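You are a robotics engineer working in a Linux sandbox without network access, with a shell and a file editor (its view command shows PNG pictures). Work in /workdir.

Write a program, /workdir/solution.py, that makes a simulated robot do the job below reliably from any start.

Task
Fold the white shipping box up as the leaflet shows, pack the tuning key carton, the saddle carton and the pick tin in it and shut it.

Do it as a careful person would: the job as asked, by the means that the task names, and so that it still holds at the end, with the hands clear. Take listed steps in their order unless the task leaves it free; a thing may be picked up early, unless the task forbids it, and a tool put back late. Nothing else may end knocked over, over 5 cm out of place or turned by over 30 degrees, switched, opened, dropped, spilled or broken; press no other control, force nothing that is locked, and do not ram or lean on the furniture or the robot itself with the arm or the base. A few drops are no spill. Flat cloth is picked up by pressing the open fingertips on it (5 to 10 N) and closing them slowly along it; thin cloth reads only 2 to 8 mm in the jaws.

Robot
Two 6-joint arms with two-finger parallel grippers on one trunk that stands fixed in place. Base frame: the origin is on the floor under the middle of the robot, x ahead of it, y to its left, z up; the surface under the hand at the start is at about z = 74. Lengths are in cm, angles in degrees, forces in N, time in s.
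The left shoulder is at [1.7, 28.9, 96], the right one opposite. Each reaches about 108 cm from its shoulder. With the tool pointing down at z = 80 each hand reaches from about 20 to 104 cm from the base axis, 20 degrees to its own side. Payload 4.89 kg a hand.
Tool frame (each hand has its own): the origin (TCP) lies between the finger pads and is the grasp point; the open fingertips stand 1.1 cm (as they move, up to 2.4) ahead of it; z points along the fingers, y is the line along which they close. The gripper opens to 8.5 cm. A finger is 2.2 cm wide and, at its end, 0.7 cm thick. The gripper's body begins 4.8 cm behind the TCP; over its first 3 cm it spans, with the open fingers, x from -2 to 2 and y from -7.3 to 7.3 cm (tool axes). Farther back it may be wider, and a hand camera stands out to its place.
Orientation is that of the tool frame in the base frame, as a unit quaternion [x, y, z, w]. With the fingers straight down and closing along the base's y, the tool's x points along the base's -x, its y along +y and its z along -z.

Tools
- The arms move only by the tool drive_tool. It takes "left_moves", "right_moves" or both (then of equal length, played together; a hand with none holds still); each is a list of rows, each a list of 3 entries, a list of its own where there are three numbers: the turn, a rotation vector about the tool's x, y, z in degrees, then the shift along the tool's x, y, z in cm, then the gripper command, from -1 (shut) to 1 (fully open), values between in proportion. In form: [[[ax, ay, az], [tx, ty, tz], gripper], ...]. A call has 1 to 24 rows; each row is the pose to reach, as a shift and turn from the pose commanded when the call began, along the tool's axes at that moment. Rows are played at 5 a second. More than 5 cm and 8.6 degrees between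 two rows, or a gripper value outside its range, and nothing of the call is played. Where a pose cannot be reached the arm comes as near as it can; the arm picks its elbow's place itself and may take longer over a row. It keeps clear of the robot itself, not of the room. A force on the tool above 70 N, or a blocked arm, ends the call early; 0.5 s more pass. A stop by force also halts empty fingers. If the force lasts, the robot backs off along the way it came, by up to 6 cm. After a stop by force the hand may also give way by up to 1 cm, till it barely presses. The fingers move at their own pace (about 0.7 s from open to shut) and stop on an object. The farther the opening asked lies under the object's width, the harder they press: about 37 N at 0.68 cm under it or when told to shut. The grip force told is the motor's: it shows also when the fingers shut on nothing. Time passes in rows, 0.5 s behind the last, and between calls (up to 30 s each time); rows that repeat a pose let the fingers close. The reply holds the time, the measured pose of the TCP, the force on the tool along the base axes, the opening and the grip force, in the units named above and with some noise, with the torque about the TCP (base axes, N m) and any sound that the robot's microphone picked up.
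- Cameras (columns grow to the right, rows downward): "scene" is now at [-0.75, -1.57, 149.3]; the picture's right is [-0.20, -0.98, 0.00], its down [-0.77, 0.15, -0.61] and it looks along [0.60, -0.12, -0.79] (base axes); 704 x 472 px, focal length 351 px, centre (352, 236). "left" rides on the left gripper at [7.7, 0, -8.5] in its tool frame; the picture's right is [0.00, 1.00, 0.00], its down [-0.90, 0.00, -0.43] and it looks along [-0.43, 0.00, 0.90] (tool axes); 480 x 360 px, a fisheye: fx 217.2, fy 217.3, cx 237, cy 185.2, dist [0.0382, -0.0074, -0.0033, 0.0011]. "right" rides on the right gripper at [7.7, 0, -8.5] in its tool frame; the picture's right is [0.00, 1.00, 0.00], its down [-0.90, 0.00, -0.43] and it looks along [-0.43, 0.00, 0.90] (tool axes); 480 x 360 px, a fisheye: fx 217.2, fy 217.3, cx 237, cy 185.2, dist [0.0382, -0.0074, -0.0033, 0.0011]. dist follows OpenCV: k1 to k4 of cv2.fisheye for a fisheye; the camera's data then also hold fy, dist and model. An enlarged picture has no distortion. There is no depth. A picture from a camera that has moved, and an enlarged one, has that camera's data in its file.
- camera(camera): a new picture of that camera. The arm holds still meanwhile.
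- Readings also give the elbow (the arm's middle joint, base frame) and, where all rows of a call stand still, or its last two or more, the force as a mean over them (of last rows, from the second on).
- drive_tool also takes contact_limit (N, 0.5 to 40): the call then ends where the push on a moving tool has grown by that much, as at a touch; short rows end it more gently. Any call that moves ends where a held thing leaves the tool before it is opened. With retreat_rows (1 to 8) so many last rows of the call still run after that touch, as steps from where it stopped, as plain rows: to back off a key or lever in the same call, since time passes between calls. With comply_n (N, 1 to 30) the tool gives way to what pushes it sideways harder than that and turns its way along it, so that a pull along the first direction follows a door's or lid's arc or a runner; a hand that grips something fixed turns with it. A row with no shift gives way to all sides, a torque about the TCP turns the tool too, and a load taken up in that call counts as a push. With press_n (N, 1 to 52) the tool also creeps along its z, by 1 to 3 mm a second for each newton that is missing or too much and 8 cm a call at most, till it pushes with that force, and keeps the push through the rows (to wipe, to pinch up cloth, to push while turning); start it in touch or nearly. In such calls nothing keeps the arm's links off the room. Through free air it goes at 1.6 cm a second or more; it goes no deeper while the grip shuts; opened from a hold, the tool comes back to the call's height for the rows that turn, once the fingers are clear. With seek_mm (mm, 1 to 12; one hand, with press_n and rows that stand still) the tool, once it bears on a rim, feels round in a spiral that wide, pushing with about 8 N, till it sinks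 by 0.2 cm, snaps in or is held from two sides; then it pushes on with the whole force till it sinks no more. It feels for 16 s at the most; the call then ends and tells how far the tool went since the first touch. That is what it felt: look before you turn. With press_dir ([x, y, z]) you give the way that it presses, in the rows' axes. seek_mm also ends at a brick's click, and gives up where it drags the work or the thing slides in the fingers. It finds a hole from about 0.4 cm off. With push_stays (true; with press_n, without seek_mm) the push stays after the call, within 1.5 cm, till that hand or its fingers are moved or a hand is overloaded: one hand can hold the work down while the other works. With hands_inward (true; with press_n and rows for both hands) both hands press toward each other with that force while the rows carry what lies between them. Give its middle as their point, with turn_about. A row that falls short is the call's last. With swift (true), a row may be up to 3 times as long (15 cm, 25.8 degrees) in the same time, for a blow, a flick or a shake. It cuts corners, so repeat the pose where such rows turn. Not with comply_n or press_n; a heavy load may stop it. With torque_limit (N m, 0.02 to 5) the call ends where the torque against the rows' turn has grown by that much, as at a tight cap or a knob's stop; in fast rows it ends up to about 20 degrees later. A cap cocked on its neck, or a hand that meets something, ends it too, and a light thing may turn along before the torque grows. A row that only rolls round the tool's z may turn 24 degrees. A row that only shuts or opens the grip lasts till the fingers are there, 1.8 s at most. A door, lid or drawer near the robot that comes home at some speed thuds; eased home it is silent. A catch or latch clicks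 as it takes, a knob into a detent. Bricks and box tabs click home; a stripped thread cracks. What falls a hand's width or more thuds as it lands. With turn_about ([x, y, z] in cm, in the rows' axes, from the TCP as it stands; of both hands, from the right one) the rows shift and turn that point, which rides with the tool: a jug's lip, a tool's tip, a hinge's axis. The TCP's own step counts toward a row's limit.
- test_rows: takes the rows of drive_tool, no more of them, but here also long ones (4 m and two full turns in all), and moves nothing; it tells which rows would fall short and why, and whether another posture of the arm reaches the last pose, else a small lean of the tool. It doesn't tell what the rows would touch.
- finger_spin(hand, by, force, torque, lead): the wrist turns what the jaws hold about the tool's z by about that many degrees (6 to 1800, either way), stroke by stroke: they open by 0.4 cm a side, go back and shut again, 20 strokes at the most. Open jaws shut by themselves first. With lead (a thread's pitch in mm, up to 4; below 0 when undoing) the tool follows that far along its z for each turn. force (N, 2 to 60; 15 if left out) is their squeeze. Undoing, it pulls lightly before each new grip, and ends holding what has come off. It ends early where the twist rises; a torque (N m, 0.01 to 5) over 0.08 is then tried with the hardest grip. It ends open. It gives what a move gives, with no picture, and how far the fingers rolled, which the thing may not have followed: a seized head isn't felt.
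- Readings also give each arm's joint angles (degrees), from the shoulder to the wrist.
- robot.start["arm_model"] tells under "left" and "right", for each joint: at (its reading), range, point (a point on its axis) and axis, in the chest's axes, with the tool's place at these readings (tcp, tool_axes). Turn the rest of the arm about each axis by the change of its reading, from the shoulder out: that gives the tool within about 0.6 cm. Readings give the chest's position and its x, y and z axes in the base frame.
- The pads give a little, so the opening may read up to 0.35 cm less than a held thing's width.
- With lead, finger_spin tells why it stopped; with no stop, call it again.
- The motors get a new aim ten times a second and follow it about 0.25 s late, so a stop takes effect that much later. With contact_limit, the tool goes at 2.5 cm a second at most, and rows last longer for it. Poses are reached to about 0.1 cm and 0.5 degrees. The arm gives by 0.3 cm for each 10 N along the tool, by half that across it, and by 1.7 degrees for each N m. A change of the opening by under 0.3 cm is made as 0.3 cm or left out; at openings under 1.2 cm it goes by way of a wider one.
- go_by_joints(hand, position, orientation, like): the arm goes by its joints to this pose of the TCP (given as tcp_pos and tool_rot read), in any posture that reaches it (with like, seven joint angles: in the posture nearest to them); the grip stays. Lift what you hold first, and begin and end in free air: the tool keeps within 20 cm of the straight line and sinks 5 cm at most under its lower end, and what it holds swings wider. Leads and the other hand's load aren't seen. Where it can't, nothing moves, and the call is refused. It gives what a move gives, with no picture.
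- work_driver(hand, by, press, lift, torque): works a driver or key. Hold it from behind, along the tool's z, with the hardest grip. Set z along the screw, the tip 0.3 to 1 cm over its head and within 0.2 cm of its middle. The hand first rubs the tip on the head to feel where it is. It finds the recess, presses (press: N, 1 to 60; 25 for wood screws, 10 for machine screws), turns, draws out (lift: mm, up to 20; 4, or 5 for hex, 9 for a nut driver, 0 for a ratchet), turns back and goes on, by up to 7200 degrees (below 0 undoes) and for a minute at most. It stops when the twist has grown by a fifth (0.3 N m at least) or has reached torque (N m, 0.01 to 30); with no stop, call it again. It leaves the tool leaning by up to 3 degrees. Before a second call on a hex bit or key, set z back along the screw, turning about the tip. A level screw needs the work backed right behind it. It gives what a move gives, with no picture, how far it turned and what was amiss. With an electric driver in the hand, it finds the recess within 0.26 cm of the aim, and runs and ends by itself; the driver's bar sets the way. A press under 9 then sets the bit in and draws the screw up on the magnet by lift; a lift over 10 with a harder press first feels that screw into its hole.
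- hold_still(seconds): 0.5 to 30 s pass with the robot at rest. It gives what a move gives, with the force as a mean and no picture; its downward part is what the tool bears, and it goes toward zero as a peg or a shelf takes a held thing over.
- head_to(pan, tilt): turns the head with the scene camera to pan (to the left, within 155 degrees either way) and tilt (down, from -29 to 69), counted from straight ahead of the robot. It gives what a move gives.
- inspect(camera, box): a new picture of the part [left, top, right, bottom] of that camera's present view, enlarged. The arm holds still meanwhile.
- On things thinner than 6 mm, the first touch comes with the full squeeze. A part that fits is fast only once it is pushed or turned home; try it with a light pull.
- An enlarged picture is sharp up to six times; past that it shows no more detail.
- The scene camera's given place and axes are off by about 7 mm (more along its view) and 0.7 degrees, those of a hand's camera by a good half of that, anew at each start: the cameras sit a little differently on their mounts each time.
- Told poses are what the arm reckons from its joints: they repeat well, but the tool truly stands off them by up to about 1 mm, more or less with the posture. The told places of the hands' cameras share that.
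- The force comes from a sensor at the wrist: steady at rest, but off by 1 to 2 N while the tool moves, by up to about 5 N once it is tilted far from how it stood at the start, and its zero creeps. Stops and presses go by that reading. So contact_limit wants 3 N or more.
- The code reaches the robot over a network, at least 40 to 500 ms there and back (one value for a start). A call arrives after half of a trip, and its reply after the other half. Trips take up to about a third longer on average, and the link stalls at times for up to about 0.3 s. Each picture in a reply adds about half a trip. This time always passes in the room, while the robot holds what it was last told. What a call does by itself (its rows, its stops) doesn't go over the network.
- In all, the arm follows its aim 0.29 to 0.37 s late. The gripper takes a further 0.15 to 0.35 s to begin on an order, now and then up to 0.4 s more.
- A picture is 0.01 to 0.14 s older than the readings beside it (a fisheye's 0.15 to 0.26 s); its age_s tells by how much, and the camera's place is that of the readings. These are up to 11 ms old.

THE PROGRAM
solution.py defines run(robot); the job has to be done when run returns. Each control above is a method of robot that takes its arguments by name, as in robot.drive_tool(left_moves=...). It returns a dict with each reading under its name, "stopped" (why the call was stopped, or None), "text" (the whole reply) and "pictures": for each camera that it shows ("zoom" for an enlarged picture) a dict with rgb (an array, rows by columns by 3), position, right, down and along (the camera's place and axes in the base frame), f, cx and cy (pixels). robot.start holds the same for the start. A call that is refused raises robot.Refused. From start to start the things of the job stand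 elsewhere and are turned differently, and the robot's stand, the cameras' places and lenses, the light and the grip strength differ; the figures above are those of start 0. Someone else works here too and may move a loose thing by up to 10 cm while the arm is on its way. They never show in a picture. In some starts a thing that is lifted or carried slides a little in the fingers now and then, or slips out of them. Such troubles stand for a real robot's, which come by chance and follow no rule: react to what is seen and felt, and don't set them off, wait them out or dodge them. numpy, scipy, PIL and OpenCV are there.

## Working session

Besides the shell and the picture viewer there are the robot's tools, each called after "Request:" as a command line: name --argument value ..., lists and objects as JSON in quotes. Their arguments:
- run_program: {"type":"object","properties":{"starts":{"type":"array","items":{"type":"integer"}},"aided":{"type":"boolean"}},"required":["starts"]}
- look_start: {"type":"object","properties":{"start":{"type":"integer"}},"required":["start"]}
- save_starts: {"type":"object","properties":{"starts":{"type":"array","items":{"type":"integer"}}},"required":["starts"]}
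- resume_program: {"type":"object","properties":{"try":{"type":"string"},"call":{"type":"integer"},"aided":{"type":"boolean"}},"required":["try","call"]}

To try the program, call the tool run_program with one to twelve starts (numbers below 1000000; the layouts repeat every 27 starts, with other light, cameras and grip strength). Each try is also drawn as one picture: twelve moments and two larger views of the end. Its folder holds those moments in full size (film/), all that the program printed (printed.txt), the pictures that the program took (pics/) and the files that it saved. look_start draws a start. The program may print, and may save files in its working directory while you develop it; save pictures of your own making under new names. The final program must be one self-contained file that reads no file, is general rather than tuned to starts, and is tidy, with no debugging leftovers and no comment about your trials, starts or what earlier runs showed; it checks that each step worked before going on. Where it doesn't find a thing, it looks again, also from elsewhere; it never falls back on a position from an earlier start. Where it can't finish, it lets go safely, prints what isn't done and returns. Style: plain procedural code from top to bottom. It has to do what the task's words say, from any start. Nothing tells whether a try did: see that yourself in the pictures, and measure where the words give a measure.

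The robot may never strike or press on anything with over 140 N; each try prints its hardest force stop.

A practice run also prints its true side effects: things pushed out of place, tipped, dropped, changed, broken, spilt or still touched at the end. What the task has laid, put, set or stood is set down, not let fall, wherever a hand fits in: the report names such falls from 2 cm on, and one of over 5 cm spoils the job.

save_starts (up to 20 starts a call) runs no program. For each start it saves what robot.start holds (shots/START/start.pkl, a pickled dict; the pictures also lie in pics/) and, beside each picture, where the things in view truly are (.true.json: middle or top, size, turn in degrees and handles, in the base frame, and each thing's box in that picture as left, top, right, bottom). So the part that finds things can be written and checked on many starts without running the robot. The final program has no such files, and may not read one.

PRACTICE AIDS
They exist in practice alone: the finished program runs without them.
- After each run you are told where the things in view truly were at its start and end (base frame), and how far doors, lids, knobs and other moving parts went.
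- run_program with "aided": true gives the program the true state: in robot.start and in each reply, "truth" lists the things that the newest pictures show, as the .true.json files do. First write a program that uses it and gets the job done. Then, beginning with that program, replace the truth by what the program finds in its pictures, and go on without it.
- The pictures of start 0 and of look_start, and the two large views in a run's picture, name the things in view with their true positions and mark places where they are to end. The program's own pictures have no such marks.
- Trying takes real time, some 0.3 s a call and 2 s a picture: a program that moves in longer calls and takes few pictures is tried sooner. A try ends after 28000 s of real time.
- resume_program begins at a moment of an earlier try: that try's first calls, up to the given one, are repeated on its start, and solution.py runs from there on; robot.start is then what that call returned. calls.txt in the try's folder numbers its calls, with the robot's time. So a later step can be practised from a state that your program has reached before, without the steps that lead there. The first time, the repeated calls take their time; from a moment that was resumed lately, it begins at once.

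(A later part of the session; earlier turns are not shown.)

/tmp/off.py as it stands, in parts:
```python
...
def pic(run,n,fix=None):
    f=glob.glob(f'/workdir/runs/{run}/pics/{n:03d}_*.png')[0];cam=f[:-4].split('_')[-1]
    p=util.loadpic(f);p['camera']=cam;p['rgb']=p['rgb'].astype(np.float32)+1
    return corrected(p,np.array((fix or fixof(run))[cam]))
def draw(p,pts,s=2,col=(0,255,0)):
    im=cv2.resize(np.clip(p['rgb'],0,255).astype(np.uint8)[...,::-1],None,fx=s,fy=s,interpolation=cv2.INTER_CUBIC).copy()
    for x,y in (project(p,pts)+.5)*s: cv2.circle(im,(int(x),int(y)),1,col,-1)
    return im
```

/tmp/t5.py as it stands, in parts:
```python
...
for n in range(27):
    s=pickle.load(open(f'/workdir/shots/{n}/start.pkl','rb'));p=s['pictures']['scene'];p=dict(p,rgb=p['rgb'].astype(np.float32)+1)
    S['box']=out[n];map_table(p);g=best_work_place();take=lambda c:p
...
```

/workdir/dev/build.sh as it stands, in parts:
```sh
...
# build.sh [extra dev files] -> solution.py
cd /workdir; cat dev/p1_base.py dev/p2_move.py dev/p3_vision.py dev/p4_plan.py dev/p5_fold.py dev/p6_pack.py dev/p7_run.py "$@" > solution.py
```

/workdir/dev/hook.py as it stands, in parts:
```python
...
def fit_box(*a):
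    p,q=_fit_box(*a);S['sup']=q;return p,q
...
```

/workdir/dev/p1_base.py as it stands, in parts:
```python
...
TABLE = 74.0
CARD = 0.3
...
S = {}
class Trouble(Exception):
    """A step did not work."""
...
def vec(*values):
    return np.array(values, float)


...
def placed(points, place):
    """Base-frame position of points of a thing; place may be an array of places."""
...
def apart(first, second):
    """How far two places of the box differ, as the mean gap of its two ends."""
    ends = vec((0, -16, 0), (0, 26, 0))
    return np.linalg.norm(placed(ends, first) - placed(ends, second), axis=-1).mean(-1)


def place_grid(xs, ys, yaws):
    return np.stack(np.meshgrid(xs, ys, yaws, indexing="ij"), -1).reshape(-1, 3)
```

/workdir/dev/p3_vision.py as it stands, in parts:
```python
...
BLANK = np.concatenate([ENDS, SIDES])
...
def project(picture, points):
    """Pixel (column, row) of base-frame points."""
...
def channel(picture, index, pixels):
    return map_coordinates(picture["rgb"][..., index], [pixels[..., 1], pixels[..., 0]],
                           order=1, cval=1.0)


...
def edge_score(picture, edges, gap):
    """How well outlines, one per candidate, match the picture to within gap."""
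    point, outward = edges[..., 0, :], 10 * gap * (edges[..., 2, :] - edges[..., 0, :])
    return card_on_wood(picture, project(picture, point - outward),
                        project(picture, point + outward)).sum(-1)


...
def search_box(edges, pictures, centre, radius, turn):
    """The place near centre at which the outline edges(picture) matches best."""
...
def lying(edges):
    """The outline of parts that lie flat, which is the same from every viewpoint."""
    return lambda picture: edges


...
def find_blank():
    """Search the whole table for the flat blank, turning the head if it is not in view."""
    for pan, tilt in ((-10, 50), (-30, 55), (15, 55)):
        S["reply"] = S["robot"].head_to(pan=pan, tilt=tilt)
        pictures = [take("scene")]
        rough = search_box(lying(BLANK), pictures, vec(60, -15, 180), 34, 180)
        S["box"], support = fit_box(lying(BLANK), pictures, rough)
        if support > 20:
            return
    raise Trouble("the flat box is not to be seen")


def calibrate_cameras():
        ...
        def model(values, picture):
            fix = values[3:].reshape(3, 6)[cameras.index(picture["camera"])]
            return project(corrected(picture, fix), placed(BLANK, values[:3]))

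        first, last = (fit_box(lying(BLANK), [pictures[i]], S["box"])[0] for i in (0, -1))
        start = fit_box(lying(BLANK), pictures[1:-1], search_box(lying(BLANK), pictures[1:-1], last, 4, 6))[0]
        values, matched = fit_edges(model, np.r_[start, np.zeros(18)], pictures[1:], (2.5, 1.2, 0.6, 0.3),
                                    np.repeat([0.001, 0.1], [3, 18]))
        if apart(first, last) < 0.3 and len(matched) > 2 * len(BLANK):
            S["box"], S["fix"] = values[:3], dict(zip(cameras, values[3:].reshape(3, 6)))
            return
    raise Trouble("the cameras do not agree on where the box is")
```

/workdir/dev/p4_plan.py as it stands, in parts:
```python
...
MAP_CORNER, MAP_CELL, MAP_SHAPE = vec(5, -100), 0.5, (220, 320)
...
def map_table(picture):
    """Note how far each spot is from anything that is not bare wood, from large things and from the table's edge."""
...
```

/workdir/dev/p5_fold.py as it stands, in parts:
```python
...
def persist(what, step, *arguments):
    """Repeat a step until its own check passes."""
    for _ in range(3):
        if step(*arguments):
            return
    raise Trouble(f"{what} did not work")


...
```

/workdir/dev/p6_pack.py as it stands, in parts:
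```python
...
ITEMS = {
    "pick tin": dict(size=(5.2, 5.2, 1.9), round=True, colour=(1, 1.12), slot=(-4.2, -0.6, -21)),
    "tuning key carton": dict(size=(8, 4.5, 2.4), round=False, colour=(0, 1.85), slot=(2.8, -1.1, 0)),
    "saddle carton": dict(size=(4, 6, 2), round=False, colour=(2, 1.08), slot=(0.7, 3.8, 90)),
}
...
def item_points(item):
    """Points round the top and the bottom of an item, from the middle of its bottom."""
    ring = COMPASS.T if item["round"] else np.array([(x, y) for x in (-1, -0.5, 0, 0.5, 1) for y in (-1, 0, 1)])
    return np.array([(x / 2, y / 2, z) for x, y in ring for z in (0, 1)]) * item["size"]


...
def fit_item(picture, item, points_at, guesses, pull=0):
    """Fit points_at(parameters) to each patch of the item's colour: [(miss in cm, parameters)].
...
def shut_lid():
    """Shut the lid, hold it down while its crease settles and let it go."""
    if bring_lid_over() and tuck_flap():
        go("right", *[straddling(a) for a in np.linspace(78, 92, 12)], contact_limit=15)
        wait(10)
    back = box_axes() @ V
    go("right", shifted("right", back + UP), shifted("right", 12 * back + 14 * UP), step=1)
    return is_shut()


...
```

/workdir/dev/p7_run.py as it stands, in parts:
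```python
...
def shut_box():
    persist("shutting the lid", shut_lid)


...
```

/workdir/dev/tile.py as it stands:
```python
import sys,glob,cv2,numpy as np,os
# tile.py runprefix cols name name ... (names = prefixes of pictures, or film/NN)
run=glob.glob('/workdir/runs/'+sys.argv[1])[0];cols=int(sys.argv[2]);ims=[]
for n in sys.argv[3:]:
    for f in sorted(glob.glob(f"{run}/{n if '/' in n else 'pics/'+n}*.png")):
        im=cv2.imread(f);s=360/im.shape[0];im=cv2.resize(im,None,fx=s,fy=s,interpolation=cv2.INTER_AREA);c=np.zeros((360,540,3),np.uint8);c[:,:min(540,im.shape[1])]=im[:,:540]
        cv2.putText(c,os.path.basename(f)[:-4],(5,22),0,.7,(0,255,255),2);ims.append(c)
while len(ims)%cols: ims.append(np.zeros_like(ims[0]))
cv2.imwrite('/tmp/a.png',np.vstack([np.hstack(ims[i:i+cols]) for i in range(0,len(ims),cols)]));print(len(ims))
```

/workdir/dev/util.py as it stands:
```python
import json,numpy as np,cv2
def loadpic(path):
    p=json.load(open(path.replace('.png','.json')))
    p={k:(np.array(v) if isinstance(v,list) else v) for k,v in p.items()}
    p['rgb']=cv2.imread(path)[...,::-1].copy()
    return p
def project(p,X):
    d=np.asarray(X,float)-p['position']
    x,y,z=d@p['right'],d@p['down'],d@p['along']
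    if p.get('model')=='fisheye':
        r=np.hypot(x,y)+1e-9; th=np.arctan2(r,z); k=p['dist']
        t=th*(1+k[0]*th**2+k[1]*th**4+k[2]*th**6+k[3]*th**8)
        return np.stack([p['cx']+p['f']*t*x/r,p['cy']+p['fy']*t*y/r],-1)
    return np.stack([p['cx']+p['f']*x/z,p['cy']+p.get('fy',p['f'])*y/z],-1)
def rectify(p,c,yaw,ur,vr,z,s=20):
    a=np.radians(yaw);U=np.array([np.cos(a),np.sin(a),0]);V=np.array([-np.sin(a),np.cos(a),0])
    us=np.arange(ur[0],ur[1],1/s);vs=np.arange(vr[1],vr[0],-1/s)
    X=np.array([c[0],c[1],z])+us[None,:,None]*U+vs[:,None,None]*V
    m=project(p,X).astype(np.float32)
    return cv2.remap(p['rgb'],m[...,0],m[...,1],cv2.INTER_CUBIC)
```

Request:
resume_program --try "044_start8" --call 448 --aided true

```text
start 8: the program ran to its end; ended at 817 s after 52 calls; force stops 0; side effects: none; picture: runs/048_start8/film.png
truly, at the start (base frame, cm): white shipping box middle [68.1, -27.9, 74.1], turned 179.0 degrees; tuning key carton middle [50.2, -2.0, 75.2], turned 162.0 degrees; white shipping box inside top [68.1, -28.0, 74.3], turned 179.0 degrees; saddle carton middle [66.7, -1.0, 75.0], turned -142.0 degrees; pick tin middle [91.9, -2.4, 74.9], turned -28.0 degrees; folded yellow t-shirt middle [60.2, 20.5, 77.1], turned -89.0 degrees; white shipping box right back ear middle [57.1, -37.9, 74.1], turned to 0.0 degrees (shut 90.0, open 0.0); white shipping box right side middle [57.3, -27.7, 74.1], turned to -0.0 degrees (shut 90.0, open 0.0); folded yellow t-shirt middle [60.5, 20.9, 75.0], turned -91.0 degrees; white shipping box right lid wing middle [58.0, -48.1, 74.1], turned to 0.0 degrees (shut 90.0, open 0.0); white shipping box back wall middle [67.9, -38.2, 74.1], turned to -0.0 degrees (shut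 90.0, open 0.0); white shipping box right front ear middle [57.5, -17.4, 74.1], turned to -0.0 degrees (shut 90.0, open 0.0); white shipping box lid middle [67.7, -48.0, 74.1], turned to 0.0 degrees (shut 90.0, open 0.0); white shipping box front wall middle [68.3, -17.5, 74.1], turned to -0.0 degrees (shut 90.0, open 0.0); white shipping box wall top middle [68.3, -14.6, 74.1], turned to -0.0 degrees (shut 90.0, open 0.0); black power plug middle [59.4, -60.8, 74.6], turned -90.0 degrees
truly, at the end (base frame, cm): white shipping box lid middle [53.8, -18.7, 79.2], turned to 94.5 degrees (shut 90.0, open 0.0); white shipping box right lid wing middle [46.0, -18.2, 77.1], turned to 88.5 degrees (shut 90.0, open 0.0); white shipping box right side middle [45.6, -17.8, 76.8], turned to 89.9 degrees (shut 90.0, open 0.0); white shipping box wall top middle [54.0, -10.7, 79.5], turned to 85.6 degrees (shut 90.0, open 0.0); white shipping box lid flap middle [54.0, -11.5, 76.7], turned to 85.3 degrees (shut 90.0, open 0.0); white shipping box inner wall middle [54.0, -11.1, 76.9], turned to 93.6 degrees (shut 90.0, open 0.0); white shipping box front wall middle [54.0, -10.4, 76.8], turned to 89.5 degrees (shut 90.0, open 0.0); white shipping box back wall middle [53.5, -25.8, 76.8], turned to 87.7 degrees (shut 90.0, open 0.0); white shipping box left side middle [61.9, -18.3, 76.8], turned to 90.0 degrees (shut 90.0, open 0.0); black power plug middle [59.4, -64.4, 74.6], turned -90.0 degrees; black power plug middle [59.4, -60.8, 74.6], turned -90.0 degrees; black power plug middle [59.4, -67.6, 74.6], turned -90.0 degrees; black power plug middle [59.4, -71.2, 74.6], turned -90.0 degrees; black power plug middle [59.4, -74.4, 74.6], turned -90.0 degrees; black power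 plug middle [59.4, -78.0, 74.6], turned -90.0 degrees; black power lead middle [69.9, -62.6, 74.3]
truly, parts that move: white shipping box right back ear turns from 90 (shut) to 0 (open) degrees: 0 at the start, 0 to 90.1 on the way, 89.5 at the end; white shipping box right side turns from 90 (shut) to 0 (open) degrees: -0 at the start, -0 to 89.9 on the way, 89.9 at the end; white shipping box right lid wing turns from 90 (shut) to 0 (open) degrees: 0 at the start, 0 to 89 on the way, 88.5 at the end; white shipping box back wall turns from 90 (shut) to 0 (open) degrees: -0 at the start, -0 to 90.5 on the way, 87.7 at the end; white shipping box right front ear turns from 90 (shut) to 0 (open) degrees: -0 at the start, -0 to -0 on the way, -0 at the end; white shipping box lid turns from 90 (shut) to 0 (open) degrees: 0 at the start, 0 to 94.5 on the way, 94.5 at the end; white shipping box front wall turns from 90 (shut) to 0 (open) degrees: -0 at the start, -0 to 90.4 on the way, 89.5 at the end; white shipping box wall top turns from 90 (shut) to 0 (open) degrees: -0 at the start, -0 to 85.7 on the way, 85.6 at the end
[2] l appro : box -0.03 t0 w 38.0 l 2.5 f - fL [5. 1.] fR [ 0. -1.] L [-7.05 10.08]
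  [5] track ('left', 'scene') [ 54.01 -18.07 178.  ] moved 0.07 err [0.31 0.03 0.  ] sup 39 ['approach:431']
[7] l bring : box 0.04 t0 w 38.0 l 2.5 f - fL [4. 1.] fR [ 0. -1.] L [-7.08  6.2 ]
[9] l press : box 0.04 t0 w 38.0 l 2.5 f - fL [ 4. 12.] fR [ 0. -1.] L [-7.06  5.72]
[11] r bring : box 0.04 t0 w ? l 2.5 f 52.4 fL [ 4. 12.] fR [ 1. -0.] L [-7.06  5.72]
[13] r bring : box 0.03 t0 w 82.9 l 7.7 f 52.4 fL [ 4. 12.] fR [ 1. -1.] L [-7.06  5.72]
[15] r bring : box 0.03 t0 w 90.5 l 41.1 f 52.3 fL [ 4. 12.] fR [ 3. -0.] L [-7.07  5.72]
[17] l bring : box -1.46 t0 w 90.5 l 34.4 f 52.3 fL [5. 1.] fR [2. 0.] L [-11.51   7.51]
[19] l bring : box -0.07 t0 w 90.5 l 43.7 f 52.2 fL [2. 1.] fR [ 3. -0.] L [-8.08  3.57]
[21] r bring : box 0.03 t0 w 90.5 l 65.0 f 52.2 fL [3. 2.] fR [ 2. -0.] L [-8.06  3.56]
[23] l bring : box 0.03 t0 w 90.5 l 64.8 f 52.2 fL [5. 0.] fR [1. 0.] L [-12.04   8.96]
  [26] track ('left', 'scene') [ 54.1  -18.11 178.16] moved 0.12 err [ 0.3  -0.01  0.16] sup 30 ['tuck_flap:1252']
[28] r tuck_ : box -0.00 t0 w 90.4 l 64.6 f 52.2 fL [5. 0.] fR [0. 1.] L [-12.08   8.95]
[30] l tuck_ : box 0.10 t0 w 85.2 l 72.0 f 95.0 fL [3. 2.] fR [ 2. -0.] L [-6.19  8.07]
[32] rl tuck_ : box 0.10 t0 w 86.4 l 80.2 f 93.3 fL [3. 0.] fR [2. 4.] L [-6.55  6.55]
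[34] l tuck_ : box 0.10 t0 w 86.6 l 81.1 f 93.3 fL [6. 1.] fR [2. 1.] L [-12.06   8.99]
[36] r shut_ : box -0.10 t0 w 87.7 l 94.4 f 85.4 fL [6. 1.] fR [1. 1.] L [-12.05   8.98]
[39] r shut_ : box -0.10 t0 w 87.7 l 94.5 f 85.3 fL [6. 1.] fR [-0. -0.] L [-12.06   8.98]
True (np.float64(0.0), np.float32(0.88729966))
[50] end: box -0.02 t0 w 87.7 l 94.5 f 85.3 fL [0. 1.] fR [ 0. -0.] L [ 0.01 13.99]
[52] later: box -0.02 t0 w 87.7 l 94.5 f 85.3 fL [-0.  1.] fR [-0. -0.] L [ 0.01 13.99]
```

```bash
cd /workdir; ls runs/048_start8/pics | grep left.png | tail -3; python3 dev/tile.py 048_start8 2 $(ls runs/048_start8/pics | grep left.png | tail -1 | cut -c1-3) film/11
```

```text
547_left.png
549_left.png
550_left.png
2
```

View /tmp/a.png

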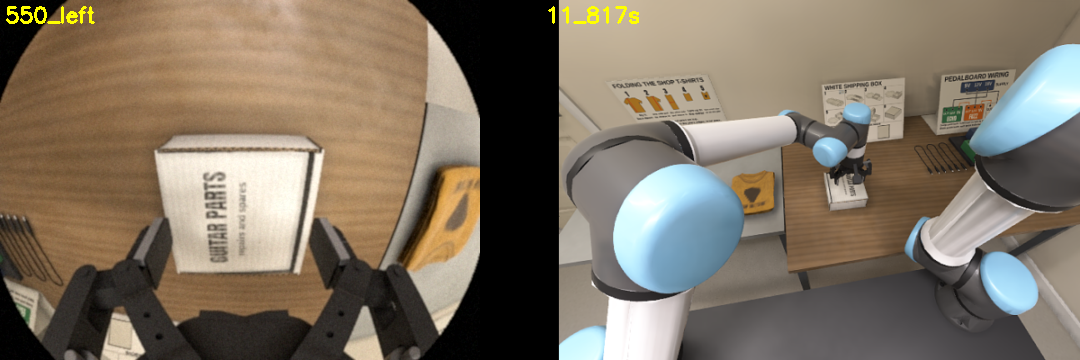

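```bash
cd /workdir; sed -i 's/np.linspace(78, 92, 12)/np.linspace(78, 90, 12)/' dev/p6_pack.py; python3 - <<'E'
s=open('dev/p7_run.py').read()
s=s.replace('''    persist("shutting the lid", shut_lid)
''','''    if not shut_lid():
        raise Trouble("the lid does not stay down")
''')
open('dev/p7_run.py','w').write(s)
E
cat runs/044_start3/printed.txt; ls runs/044_start3/pics | grep png; cat > /tmp/t6.py <<'E'
exec(open('/tmp/off.py').read())
Z={c:np.zeros(6) for c in('left','right','scene')}
ims=[]
for f in sorted(glob.glob('/workdir/runs/044_start3/pics/*scene.png')):
    n=int(f.split('/')[-1][:3]);p=pic('044_start3',n,Z)
    rough=search_box(lying(BLANK),[p],vec(60,-15,180),34,180)
    print(n,rough,fit_box(lying(BLANK),[p],rough),fit_box(lying(BLANK),[p],vec(73.6,-12.7,167)))
    e=placed(BLANK,vec(73.6,-12.7,167));pt,o=e[:,0],10*(e[:,2]-e[:,0])
    for k in(-1,1): print([np.median(channel(p,i,project(p,pt+k*o))) for i in range(3)])
    ims.append(draw(p,placed(BLANK[:,0],rough),1))
cv2.imwrite('/tmp/a.png',np.hstack(ims[:2]))
E
python3 /tmp/t6.py
```

```text
Stopped: the flat box is not to be seen. Not done: find the box, move it to free room, fold the tray, fold the lid, pack the items, shut the box.
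000_left.png
000_right.png
000_scene.png
003_scene.png
005_scene.png
007_scene.png
0 [ 72.  -13.  166.5] (array([ 72.11, -12.81, 166.96]), np.float64(13.825200858058704)) (array([ 72.26, -12.47, 166.97]), np.float64(38.69540350897552))
[np.float32(112.81198), np.float32(111.96336), np.float32(101.68823)]
[np.float32(68.41325), np.float32(56.389854), np.float32(39.74301)]
3 [ 72.  -13.  166.5] (array([ 72.04, -12.85, 166.99]), np.float64(14.596828056034505)) (array([ 72.08, -12.53, 166.91]), np.float64(36.9349242769126))
[np.float32(110.47831), np.float32(107.53548), np.float32(96.58133)]
[np.float32(72.516525), np.float32(60.547657), np.float32(42.698788)]
5 [ 71.4 -13.  168. ] (array([ 71.45, -12.83, 166.95]), np.float64(16.499102330339905)) (array([ 71.94, -12.63, 166.92]), np.float64(35.330487294550885))
[np.float32(100.46533), np.float32(96.63711), np.float32(86.281166)]
[np.float32(73.44881), np.float32(60.7043), np.float32(42.670326)]
7 [ 71.4 -13.  168. ] (array([ 71.4 , -12.77, 167.16]), np.float64(16.455751176017706)) (array([ 71.9 , -12.54, 167.05]), np.float64(38.183178601197234))
[np.float32(108.33797), np.float32(105.55942), np.float32(94.04213)]
[np.float32(74.08032), np.float32(61.036674), np.float32(43.684525)]
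```

View /tmp/a.png

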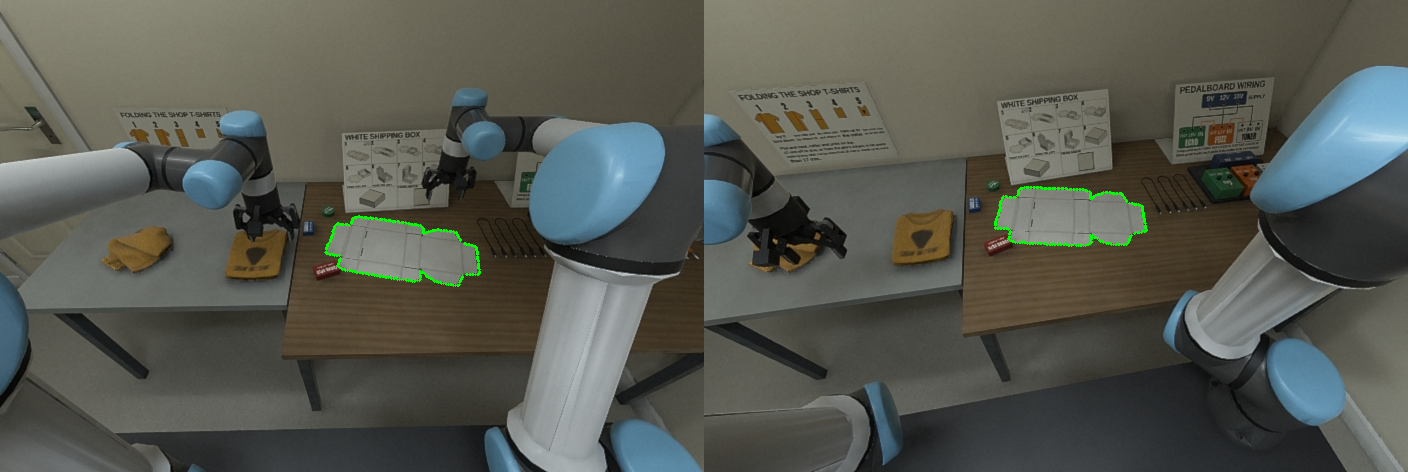

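```bash
cd /workdir; cat /tmp/t5.py | head -40; cat > /tmp/t7.py <<'E'
exec(open('/tmp/off.py').read())
import json,pickle
for k in range(27):
    st=pickle.load(open(f'/workdir/shots/{k}/start.pkl','rb'))
    t=json.load(open(glob.glob(f'/workdir/shots/{k}/pics/*scene*.true.json')[0]));t=t if isinstance(t,list) else t['things']
    b=[x for x in t if x['name']=='white shipping box'][0];box=vec(*b['centre'][:2],b['yaw'])
    out=[]
    for c in('scene','left','right'):
        p=dict(st['pictures'][c],camera=c);p['rgb']=p['rgb'].astype(np.float32)+1
        px=project(p,placed(place_grid(np.arange(-7,7.),np.arange(-17,30.),[CARD]),box))
        col=np.stack([channel(p,i,px) for i in range(3)],-1);col=col[col.min(1)>70]
        m=np.median(col,0) if len(col)>40 else np.zeros(3)+np.nan
        out.append(f"{m[1]:.0f} r{m[0]/m[1]:.2f} b{m[2]/m[1]:.2f}")
        if c=='scene':
            rough=search_box(lying(BLANK),[p],vec(60,-15,180),34,180);pl,s=fit_box(lying(BLANK),[p],rough)
            out.append(f"e{apart(pl,box):.1f} sup {s:.0f} sc {edge_score(p,placed(BLANK,pl),1)/len(BLANK):.2f} flip {edge_score(p,placed(BLANK,search_box(lying(BLANK),[p],vec(*placed(12*V,pl)[:2],pl[2]+180),6,12)),1)/len(BLANK):.2f}")
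    print(k,' | '.join(out))
E
python3 /tmp/t7.py
```

```text
exec(open('/tmp/off.py').read())
import pickle,json
out=pickle.load(open('/tmp/blank.pkl','rb'))
wait=lambda s:None
for n in range(27):
    s=pickle.load(open(f'/workdir/shots/{n}/start.pkl','rb'));p=s['pictures']['scene'];p=dict(p,rgb=p['rgb'].astype(np.float32)+1)
    S['box']=out[n];map_table(p);g=best_work_place();take=lambda c:p
    T={}
    for f in glob.glob(f'/workdir/shots/{n}/pics/*.true.json'):
        t=json.load(open(f));t=t if isinstance(t,list) else t.get('things',t);T.update({x['name']:x for x in t})
    o=f"{n} -> {g} m={work_margin(g):.1f} "
    for k,it in ITEMS.items():
        q=see_item(it,'scene');c=vec(*T[k]['centre'])
        o+=f"| {k[:4]} {'None' if q is None else round(np.linalg.norm(q[:2]-c[:2]),1)} big {room('from large things',c):.0f} {'HARD' if hard_to_take(c) else ''}"
    print(o)
0 155 r1.02 b0.92 | e0.5 sup 59 sc 0.98 flip 0.63 | 182 r1.05 b0.92 | 184 r1.05 b0.92
1 186 r1.12 b0.86 | e1.5 sup 32 sc 0.98 flip 0.60 | 210 r1.09 b0.89 | 192 r1.10 b0.85
2 170 r1.07 b0.90 | e0.5 sup 55 sc 0.98 flip 0.59 | 199 r1.09 b0.88 | 214 r1.12 b0.88
3 130 r0.98 b0.94 | e1.5 sup 14 sc 0.97 flip 0.62 | 175 r1.04 b0.93 | 179 r1.03 b0.92
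4 164 r1.15 b0.88 | e0.4 sup 39 sc 0.98 flip 0.60 | 217 r1.17 b0.87 | 182 r1.04 b0.91
5 176 r1.08 b0.87 | e0.3 sup 31 sc 0.94 flip 0.59 | 242 r1.04 b0.90 | 198 r1.08 b0.88
6 176 r1.05 b0.92 | e1.2 sup 44 sc 0.85 flip 0.53 | 251 r1.01 b0.93 | 213 r1.08 b0.91
7 144 r1.08 b0.88 | e0.8 sup 20 sc 0.96 flip 0.59 | 173 r1.06 b0.90 | 167 r1.02 b0.91
8 169 r1.07 b0.93 | e0.7 sup 79 sc 0.96 flip 0.60 | 227 r1.05 b0.91 | 246 r1.04 b0.92
9 172 r1.05 b0.91 | e0.8 sup 71 sc 0.98 flip 0.61 | 191 r1.07 b0.91 | 197 r1.02 b0.95
10 188 r1.04 b0.93 | e1.2 sup 28 sc 0.98 flip 0.65 | 208 r1.06 b0.92 | 193 r1.05 b0.92
11 166 r1.03 b0.92 | e0.8 sup 26 sc 0.98 flip 0.64 | 200 r1.02 b0.93 | 215 r0.99 b0.94
12 186 r1.10 b0.90 | e1.6 sup 65 sc 0.98 flip 0.61 | 237 r1.07 b0.91 | 220 r1.07 b0.91
13 174 r1.05 b0.92 | e0.7 sup 55 sc 0.98 flip 0.64 | 209 r1.05 b0.91 | 225 r1.08 b0.90
14 167 r1.08 b0.90 | e1.5 sup 70 sc 0.97 flip 0.61 | 185 r1.03 b0.93 | 190 r1.08 b0.92
15 202 r1.05 b0.93 | e1.5 sup 26 sc 0.98 flip 0.65 | 231 r1.09 b0.90 | 210 r0.99 b0.96
16 193 r1.09 b0.92 | e1.8 sup 34 sc 0.87 flip 0.55 | 212 r1.01 b0.97 | 216 r1.07 b0.92
17 184 r1.02 b0.92 | e1.4 sup 30 sc 0.97 flip 0.61 | 254 r1.00 b0.97 | 236 r1.04 b0.93
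18 163 r1.07 b0.91 | e1.9 sup 56 sc 0.97 flip 0.60 | 221 r1.05 b0.91 | 208 r1.04 b0.94
19 173 r1.07 b0.91 | e1.3 sup 74 sc 0.98 flip 0.62 | 194 r1.05 b0.92 | 176 r1.10 b0.91
20 180 r1.04 b0.93 | e1.0 sup 57 sc 0.98 flip 0.60 | 216 r1.08 b0.91 | 240 r1.04 b0.93
21 177 r1.04 b0.90 | e0.8 sup 58 sc 0.98 flip 0.59 | 195 r1.05 b0.91 | 221 r1.07 b0.92
22 157 r1.03 b0.92 | e1.0 sup 76 sc 0.98 flip 0.61 | 207 r1.06 b0.90 | 188 r1.04 b0.92
23 196 r1.07 b0.92 | e0.7 sup 65 sc 0.96 flip 0.60 | 233 r1.07 b0.92 | 231 r1.05 b0.93
24 163 r1.08 b0.91 | e0.4 sup 50 sc 0.98 flip 0.62 | 189 r1.07 b0.90 | 204 r1.08 b0.90
25 172 r1.05 b0.90 | e1.3 sup 62 sc 0.98 flip 0.61 | 204 r1.13 b0.86 | 173 r1.04 b0.91
26 198 r1.08 b0.88 | e0.6 sup 87 sc 0.98 flip 0.60 | 238 r1.04 b0.92 | 226 r1.06 b0.89
```

```bash
cd /workdir; python3 - <<'E'
s=open('dev/p3_vision.py').read()
s=s.replace('''        S["box"], support = fit_box(lying(BLANK), pictures, rough)
        if support > 20:
''','''        S["box"] = fit_box(lying(BLANK), pictures, rough)[0]
        if edge_score(pictures[0], placed(BLANK, S["box"]), 1) > 0.72 * len(BLANK):
''').replace("apart(first, last) < 0.3","apart(first, last) < 0.6")
open('dev/p3_vision.py','w').write(s)
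E
grep -v "in hand" runs/044_start20/printed.txt | cut -c1-200 | sed -n '1,12p;30,80p'; ls runs/044_start20/pics | grep scene.png | tr '\n' ' '
```

```text
[33] calibrated [ 64.39 -13.26  82.82] [-0.01 -0.16 -0.18] [-0.02 -0.07  0.19  0.18  0.07 -0.23] [-0.6   0.1   0.35 -0.05 -0.09  0.07] [ 0.02  0.25 -0.45 -0.29  0.1   0.13]
  [38] track ('left', 'scene') [ 64.39 -13.26  82.85] moved 0.01 err [-0.01 -0.16 -0.15] sup 178 ['push_blank:618']
  [51] push [ 12.2  21.7 180. ] 24: [ 64.39 -13.26  82.82] -> [ 65.26 -18.27 119.97] model [ 65.92 -19.64 124.09] m=-15.0
  [67] push [  4.5 -19.   90. ] 4: [ 65.26 -18.27 119.97] -> [ 62.16 -20.03 123.49] model [ 62.18 -19.74 123.61] m=-13.3
  [83] push [-13.28  -9.3    0.  ] 19: [ 62.16 -20.03 123.49] -> [ 52.64 -11.58 152.33] model [ 52.96 -12.21 155.76] m=-1.0
  [98] push [-13.28  -9.3    0.  ] 4: [ 52.64 -11.58 152.33] -> [ 50.22 -10.47 158.18] model [ 50.29 -10.52 159.13] m=3.0
  [102] track ('left',) [ 50.17 -10.69 158.18] moved 0.23 err [-0.03 -0.29  0.18] sup 45 ['approach:431']
[134] t=209 folding a side wall(1,): True 11.082869664486722 right side=90
[169] t=263 folding a side wall(-1,): True 10.161200716450788 left side=91 right side=90
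[186] t=295 folding a back ear('right', -1, 1): True 1.3379088160259653 left back ear=84 left front ear=-29 right front ear=-27
[193] t=313 folding a back ear('right', 1, 1): True 1.4142135623730951 left back ear=84 left front ear=-29 right back ear=85 right front ear=-27
    [195] stopped in row 3 (left hand): the held thing left the tool; the commanded pose is now the  fold_tray:1288>fold_ears:760>lift_off:238
  [343] see pick tin left [ 74.87  -0.94 -24.49] [ 0.07 -0.14] 39.5
  [346] see pick tin left [ 74.93  -0.9  -34.52] [ 0.13 -0.1 ] 29.5
  [349] see pick tin left [74.96 -0.88  0.53] [ 0.16 -0.08] -25.5
  [376] see pick tin left [ 58.32 -16.59 -36.61] [ 0.12 -0.09] -40.6
[376] t=640 packing the pick tin('pick tin',): True  
    in box [-4.28 -0.64  1.3 ] -84.34852294402219 0
  [378] see tuning key carton scene [ 69.23   9.36 161.08] [ 0.13 -0.14] 1.1
  [382] see tuning key carton left [ 69.16   9.39 160.26] [ 0.06 -0.11] 0.3
  [385] see tuning key carton left [ 69.23   9.41 160.45] [ 0.13 -0.09] 0.5
  [388] see tuning key carton left [ 69.25   9.44 160.05] [ 0.15 -0.06] 0.1
  [415] see tuning key carton left [ 51.02 -15.81  -2.47] [ 0.02 -0.11] -0.5
[415] t=683 packing the tuning key carton('tuning key carton',): True  
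    in box [ 2.94 -1.24  1.5 ] -0.33688560354346464 0
  [417] see saddle carton scene [95.96 12.67 94.38] [-0.04 -0.23] -1.6
  [421] see saddle carton left [96.08 12.71 97.84] [ 0.08 -0.19] 1.8
  [424] see saddle carton left [96.2  12.76  6.74] [ 0.2  -0.14] 0.7
  [427] see saddle carton left [96.21 12.74  5.82] [ 0.21 -0.16] -0.2
  [437] see saddle carton scene [74.44 -1.14 69.04] [-0.36 -0.34] -7.0
  [441] see saddle carton left [74.76 -0.94 75.77] [-0.04 -0.14] -0.2
  [444] see saddle carton left [74.83 -1.01 75.96] [ 0.03 -0.21] -0.0
  [447] see saddle carton left [74.8  -1.   75.81] [-0.  -0.2] -0.2
    [449] stopped in row 3 (left hand): the force on the tool changed by as much as was asked; the c pack_items:1296>pack:1199>grip_item:1092
[450] t=730 packing the saddle carton('saddle carton',): False  
    in box [-20.42 -16.83   1.  ] -12.336885603543465 0
  [452] see saddle carton scene [74.68 -1.05 71.92] [-0.12 -0.25] -4.1
  [456] see saddle carton left [74.8  -1.   74.66] [-0.  -0.2] -1.3
  [459] see saddle carton left [74.8  -0.83 74.97] [-0.   -0.03] -1.0
  [462] see saddle carton left [74.76 -0.83 75.56] [-0.04 -0.03] -0.4
    [465] stopped in row 4 (left hand): the force on the tool changed by as much as was asked; the c pack_items:1296>pack:1199>grip_item:1092
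[466] t=754 packing the saddle carton('saddle carton',): False  
    in box [-20.42 -16.83   1.  ] -12.336885603543465 0
  [468] see saddle carton scene [74.64 -1.02 74.08] [-0.16 -0.22] -1.9
  [472] see saddle carton left [74.79 -0.97 75.28] [-0.01 -0.17] -0.7
  [475] see saddle carton left [74.8  -1.03 75.63] [-0.   -0.23] -0.4
  [478] see saddle carton left [74.76 -1.   75.91] [-0.04 -0.2 ] -0.1
    [480] stopped in row 4 (left hand): the force on the tool changed by as much as was asked; the c pack_items:1296>pack:1199>grip_item:1092
[481] t=774 packing the saddle carton('saddle carton',): False  
    in box [-20.42 -16.83   1.  ] -12.336885603543465 0
Stopped: packing the saddle carton did not work. Not done: pack the items, shut the box.
000_scene.png 003_scene.png 004_scene.png 040_scene.png 041_scene.png 046_scene.png 063_scene.png 070_scene.png 083_scene.png 087_scene.png 101_scene.png 105_scene.png 117_scene.png 145_scene.png 156_scene.png 157_scene.png 183_scene.png 194_scene.png 195_scene.png 214_scene.png 222_scene.png 245_scene.png 254_scene.png 270_scene.png 281_scene.png 287_scene.png 296_scene.png 317_scene.png 321_scene.png 329_scene.png 333_scene.png 341_scene.png 349_scene.png 353_scene.png 373_scene.png 395_scene.png 412_scene.png 434_scene.png 451_scene.png 471_scene.png 486_scene.png 502_scene.png 
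```

```bash
cd /workdir; python3 dev/tile.py 044_start20 3 041 353 395 451 471 478 481 486 502
```

```text
9
```

View /tmp/a.png

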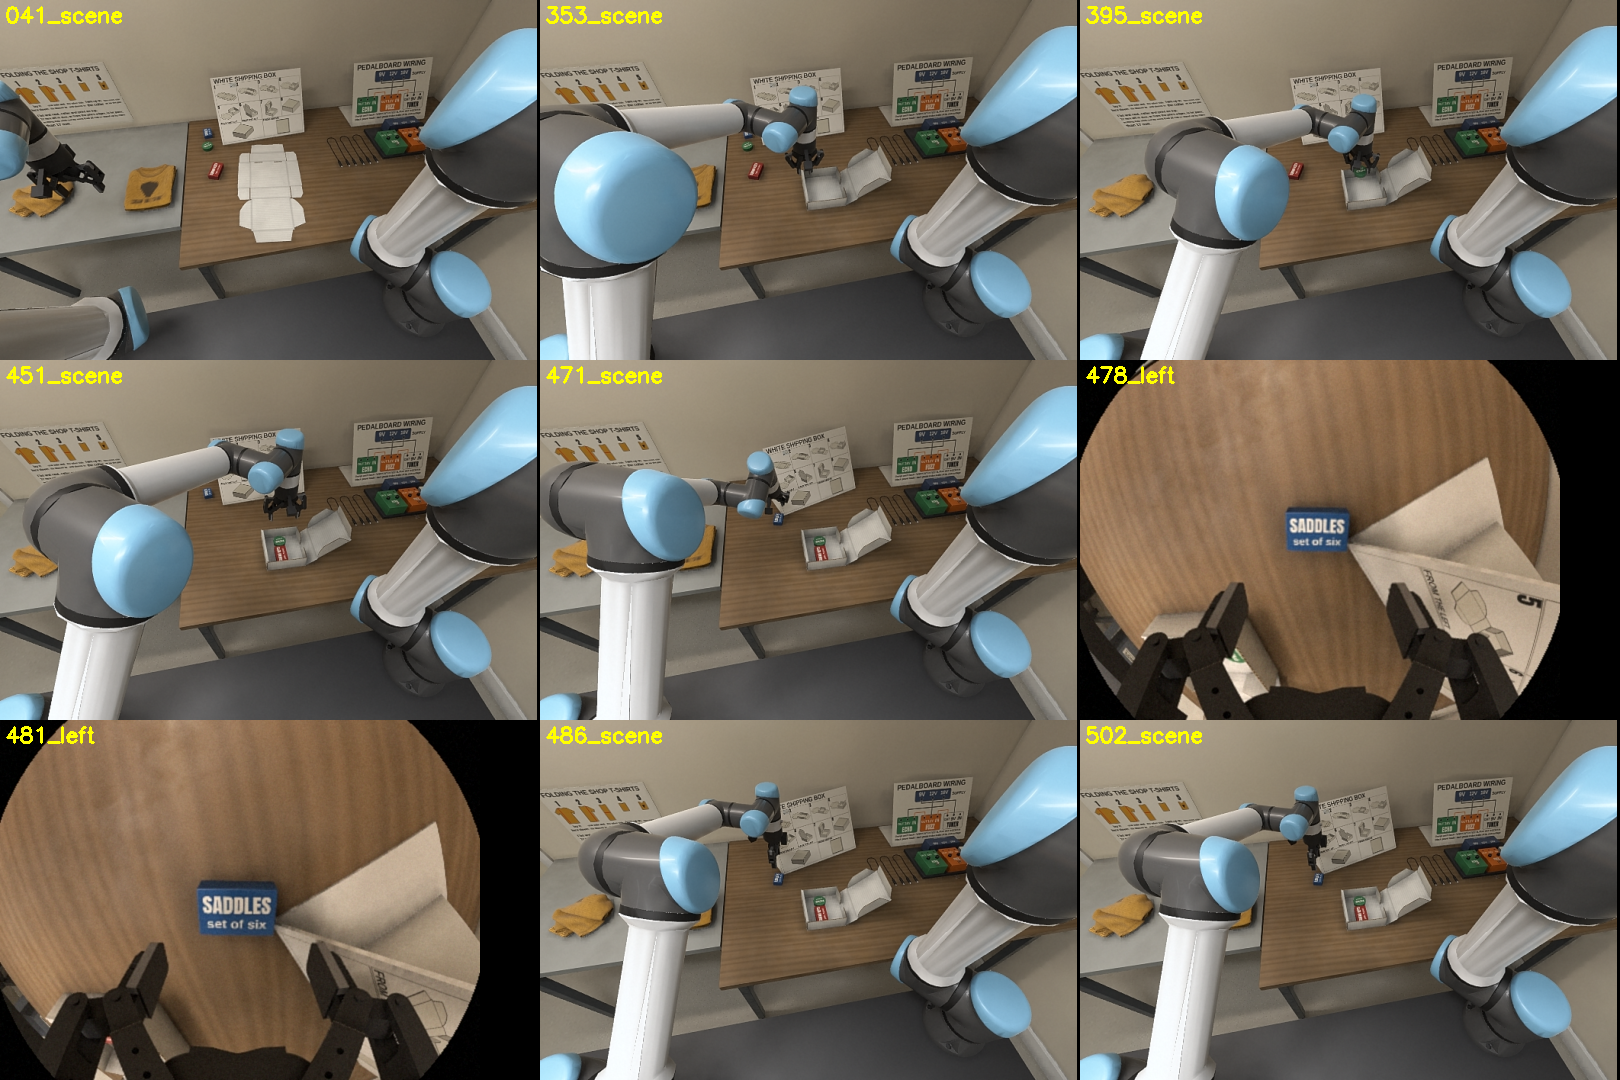

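```bash
cd /workdir; grep -v "in hand" runs/044_start26/printed.txt | cut -c1-160 | tail -12; ls runs/044_start26/pics | grep scene.png | tr '\n' ' '; grep -A3 -B3 "held thing" runs/044_start6/printed.txt | cut -c1-170 | tail -20; cat > /tmp/t8.py <<'E'
exec(open('/tmp/off.py').read())
r='044_start26';p=pic(r,41);S['box']=vec(60.94,-14.74,77.39);map_table(p)
xy = MAP_CORNER + MAP_CELL * np.moveaxis(np.indices(MAP_SHAPE), 0, -1)
px=project(p,np.dstack([xy,np.full(MAP_SHAPE,TABLE)]));im=np.dstack([channel(p,i,px) for i in(2,1,0)]).astype(np.uint8)
m=np.dstack([(S[k]>0)*200 for k in('clear','from large things','on table')]).astype(np.uint8)
cv2.imwrite('/tmp/a.png',cv2.resize(np.hstack([im[::-1,::-1],m[::-1,::-1]]),None,fx=2,fy=2))
E
python3 /tmp/t8.py
```

```text
[345] t=612 folding the flap(): True  left lid wing=89 lid=3 right lid wing=89 lid flap=52
  [349] see pick tin scene [ 83.93   6.58 -40.69] [-0.17  0.08] 19.3
  [353] see pick tin left [ 84.12   6.5  -35.21] [0.02 0.  ] 24.8
  [356] see pick tin left [84.31  6.42 84.62] [ 0.21 -0.08] -35.4
  [359] see pick tin left None
  [361] see pick tin scene None
  [365] see pick tin left None
  [368] see pick tin left None
  [371] see pick tin left None
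  [374] see pick tin left None
  [377] see pick tin left None
Stopped: the pick tin is not to be seen. Not done: pack the items, shut the box.
000_scene.png 003_scene.png 004_scene.png 040_scene.png 041_scene.png 046_scene.png 059_scene.png 065_scene.png 079_scene.png 083_scene.png 099_scene.png 105_scene.png 117_scene.png 121_scene.png 133_scene.png 137_scene.png 149_scene.png 177_scene.png 188_scene.png 189_scene.png 215_scene.png 226_scene.png 227_scene.png 245_scene.png 252_scene.png 274_scene.png 283_scene.png 299_scene.png 309_scene.png 315_scene.png 325_scene.png 346_scene.png 350_scene.png 358_scene.png 362_scene.png 370_scene.png 378_scene.png 382_scene.png 394_scene.png [168] t=255 folding a side wall(-1,): True 9.11098238391448 left side=90 right side=90
[185] t=285 folding a back ear('right', -1, 1): True 1.6155494421403511 left back ear=85 left front ear=-27 right front ear=-25
[192] t=302 folding a back ear('right', 1, 1): True 0.9643650760992956 left back ear=85 left front ear=-27 right back ear=84 right front ear=-25
    [194] stopped in row 4 (left hand): the held thing left the tool; the commanded pose is now the  fold_tray:1288>fold_ears:760>lift_off:238
[213] t=339 folding a front ear('left', -1, -1): True 0.547722557505166 left back ear=84 left front ear=85 right back ear=84 right front ear=-25
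[222] t=357 folding a front ear('left', 1, -1): True 1.044030650891055 left back ear=84 left front ear=85 right back ear=84 right front ear=84
  [237] track ('left', 'scene') [ 58.39 -23.8  159.05] moved 0.25 err [ 0.19 -0.   -0.95] sup 31 ['fold_front:784']
--
  [326] see pick tin left [82.92  3.45 -5.45] [0.12 0.05] 4.6
  [331] in hand [-0.19  0.27  2.24] w=5.12 f=17.3
  [334] in hand [-0.2   0.3   1.83] w=5.12 f=17.7
    [335] stopped in row 7 (left hand): the held thing left the tool; the commanded pose is now the  pack_items:1296>pack:1201>put_in_box:1171>carry:1101
  [341] see pick tin left None
[341] t=588 packing the pick tin('pick tin',): False  
    in box [-18.38 -12.88   1.  ] 72.79494942770984 0
```

View /tmp/a.png

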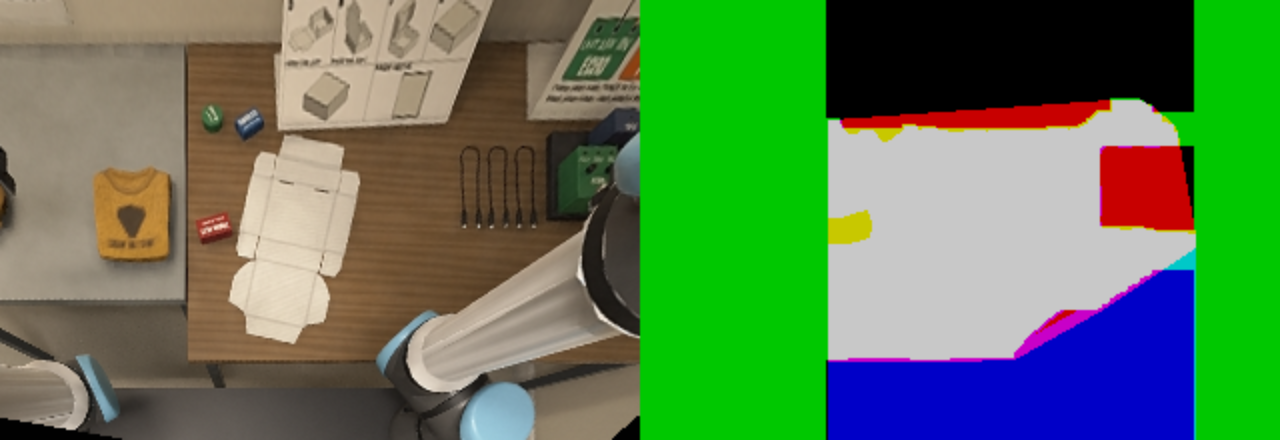

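```bash
cd /workdir; cat > /tmp/t9.py <<'E'
exec(open('/tmp/off.py').read())
for r in('044_start8','044_start2','044_start20','044_start26','044_start6','041_start24'):
    fs=sorted(glob.glob(f'/workdir/runs/{r}/pics/*left.png'));out={k:[] for k in ITEMS}
    for f in fs:
        n=int(f.split('/')[-1][:3])
        if n<330: continue
        p=pic(r,n)
        if p['position'][2]<TABLE+25: continue
        middle = p["position"] + p["along"] * (TABLE - p["position"][2]) / p["along"][2]
        for k,it in ITEMS.items():
            pts=item_points(it)
            fits=[x for x in fit_item(p,it,lambda pl:placed(pts,pl),[vec(*middle[:2],y) for y in((0,) if it['round'] else(0,60,120))]) if 25<x[1][0]<112 and -42<x[1][1]<40]
            if fits:
                off=np.linalg.norm(fits[0][1][:2]-p['position'][:2]);others=[x[0] for x in fits if np.linalg.norm(x[1][:2]-fits[0][1][:2])>3]
                out[k].append(f"{fits[0][0]:.2f}@{off:.0f}"+(f"({min(others):.1f})" if others else ''))
    for k in out: print(r,k[:6],*out[k])
E
python3 /tmp/t9.py
```

```text
044_start8 pick t 0.37@56 0.09@8 0.08@10 0.08@10 0.17@22 0.07@10 0.08@10 0.17@17 0.08@10 0.08@10
044_start8 tuning 0.25@18 0.86@16 0.85@16 0.19@7 0.28@3 0.30@3 0.31@18 0.26@3 0.27@3
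044_start8 saddle 0.56@31 0.18@5 0.26@25 0.26@25 0.29@24 0.27@25 0.24@25 0.17@8 0.08@6 0.08@6
044_start2 pick t 0.10@8 0.09@10 0.09@10 0.22@32 0.13@10 0.13@10 0.27@22 0.28@32 0.12@10 0.12@10
044_start2 tuning 0.16@29 0.16@29 0.12@8 0.11@4 0.11@3 1.85@34 0.11@3 0.11@3
044_start2 saddle 0.27@18 1.47@40 1.42@40 0.59@42 1.60@40 1.62@40 0.23@12 0.23@11 0.12@6 0.12@6
044_start20 pick t 0.14@14 0.10@8 0.10@10 0.09@10 0.24@26 0.10@10 0.10@10 0.29@33 0.18@18 0.19@18 0.18@18
044_start20 tuning 0.14@5 0.72@10 0.26@34 0.24@34 0.17@8 0.11@3 0.11@3 2.12@36 1.79@21 1.81@21 1.88@21
044_start20 saddle 0.30@24 0.59@32 0.44@35 0.30@24 0.20@8 0.14@8 0.16@8
044_start26 pick t 0.13@12 0.79@56 0.26@30 0.99@60 0.21@24
044_start26 tuning 1.85@13 0.25@20 0.26@9 2.95@18 0.30@29 1.94@22
044_start26 saddle 0.26@14 0.58@47 0.30@24 0.72@24 0.72@47 0.32@25
044_start6 pick t 0.27@46 0.89@27 0.85@27 0.09@8 0.08@10 0.08@10 0.17@26 0.12@10 0.12@10 0.18@26
044_start6 tuning 0.26@25 0.24@30 0.25@30 2.74@11 0.24@30 0.24@30 0.18@9 0.14@3 0.13@3 0.34@28
044_start6 saddle 0.38@33 0.33@35 0.35@35 0.27@15 0.34@35 0.34@35 0.25@17 0.34@35 0.32@35 0.14@8
041_start24 pick t 0.10@8 0.09@8 0.08@10 0.09@10 0.48@39 0.10@10 0.10@10 0.23@34 0.09@10 0.10@10
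041_start24 tuning 0.47@12 0.47@12 0.52@45 0.52@45 0.16@6 0.12@3 0.12@3 0.48@30 0.12@3 0.13@3
041_start24 saddle 0.51@18 0.53@18 0.51@41 0.48@41 0.20@10 0.50@41 0.50@41 0.33@23 0.05@6 0.04@6
```

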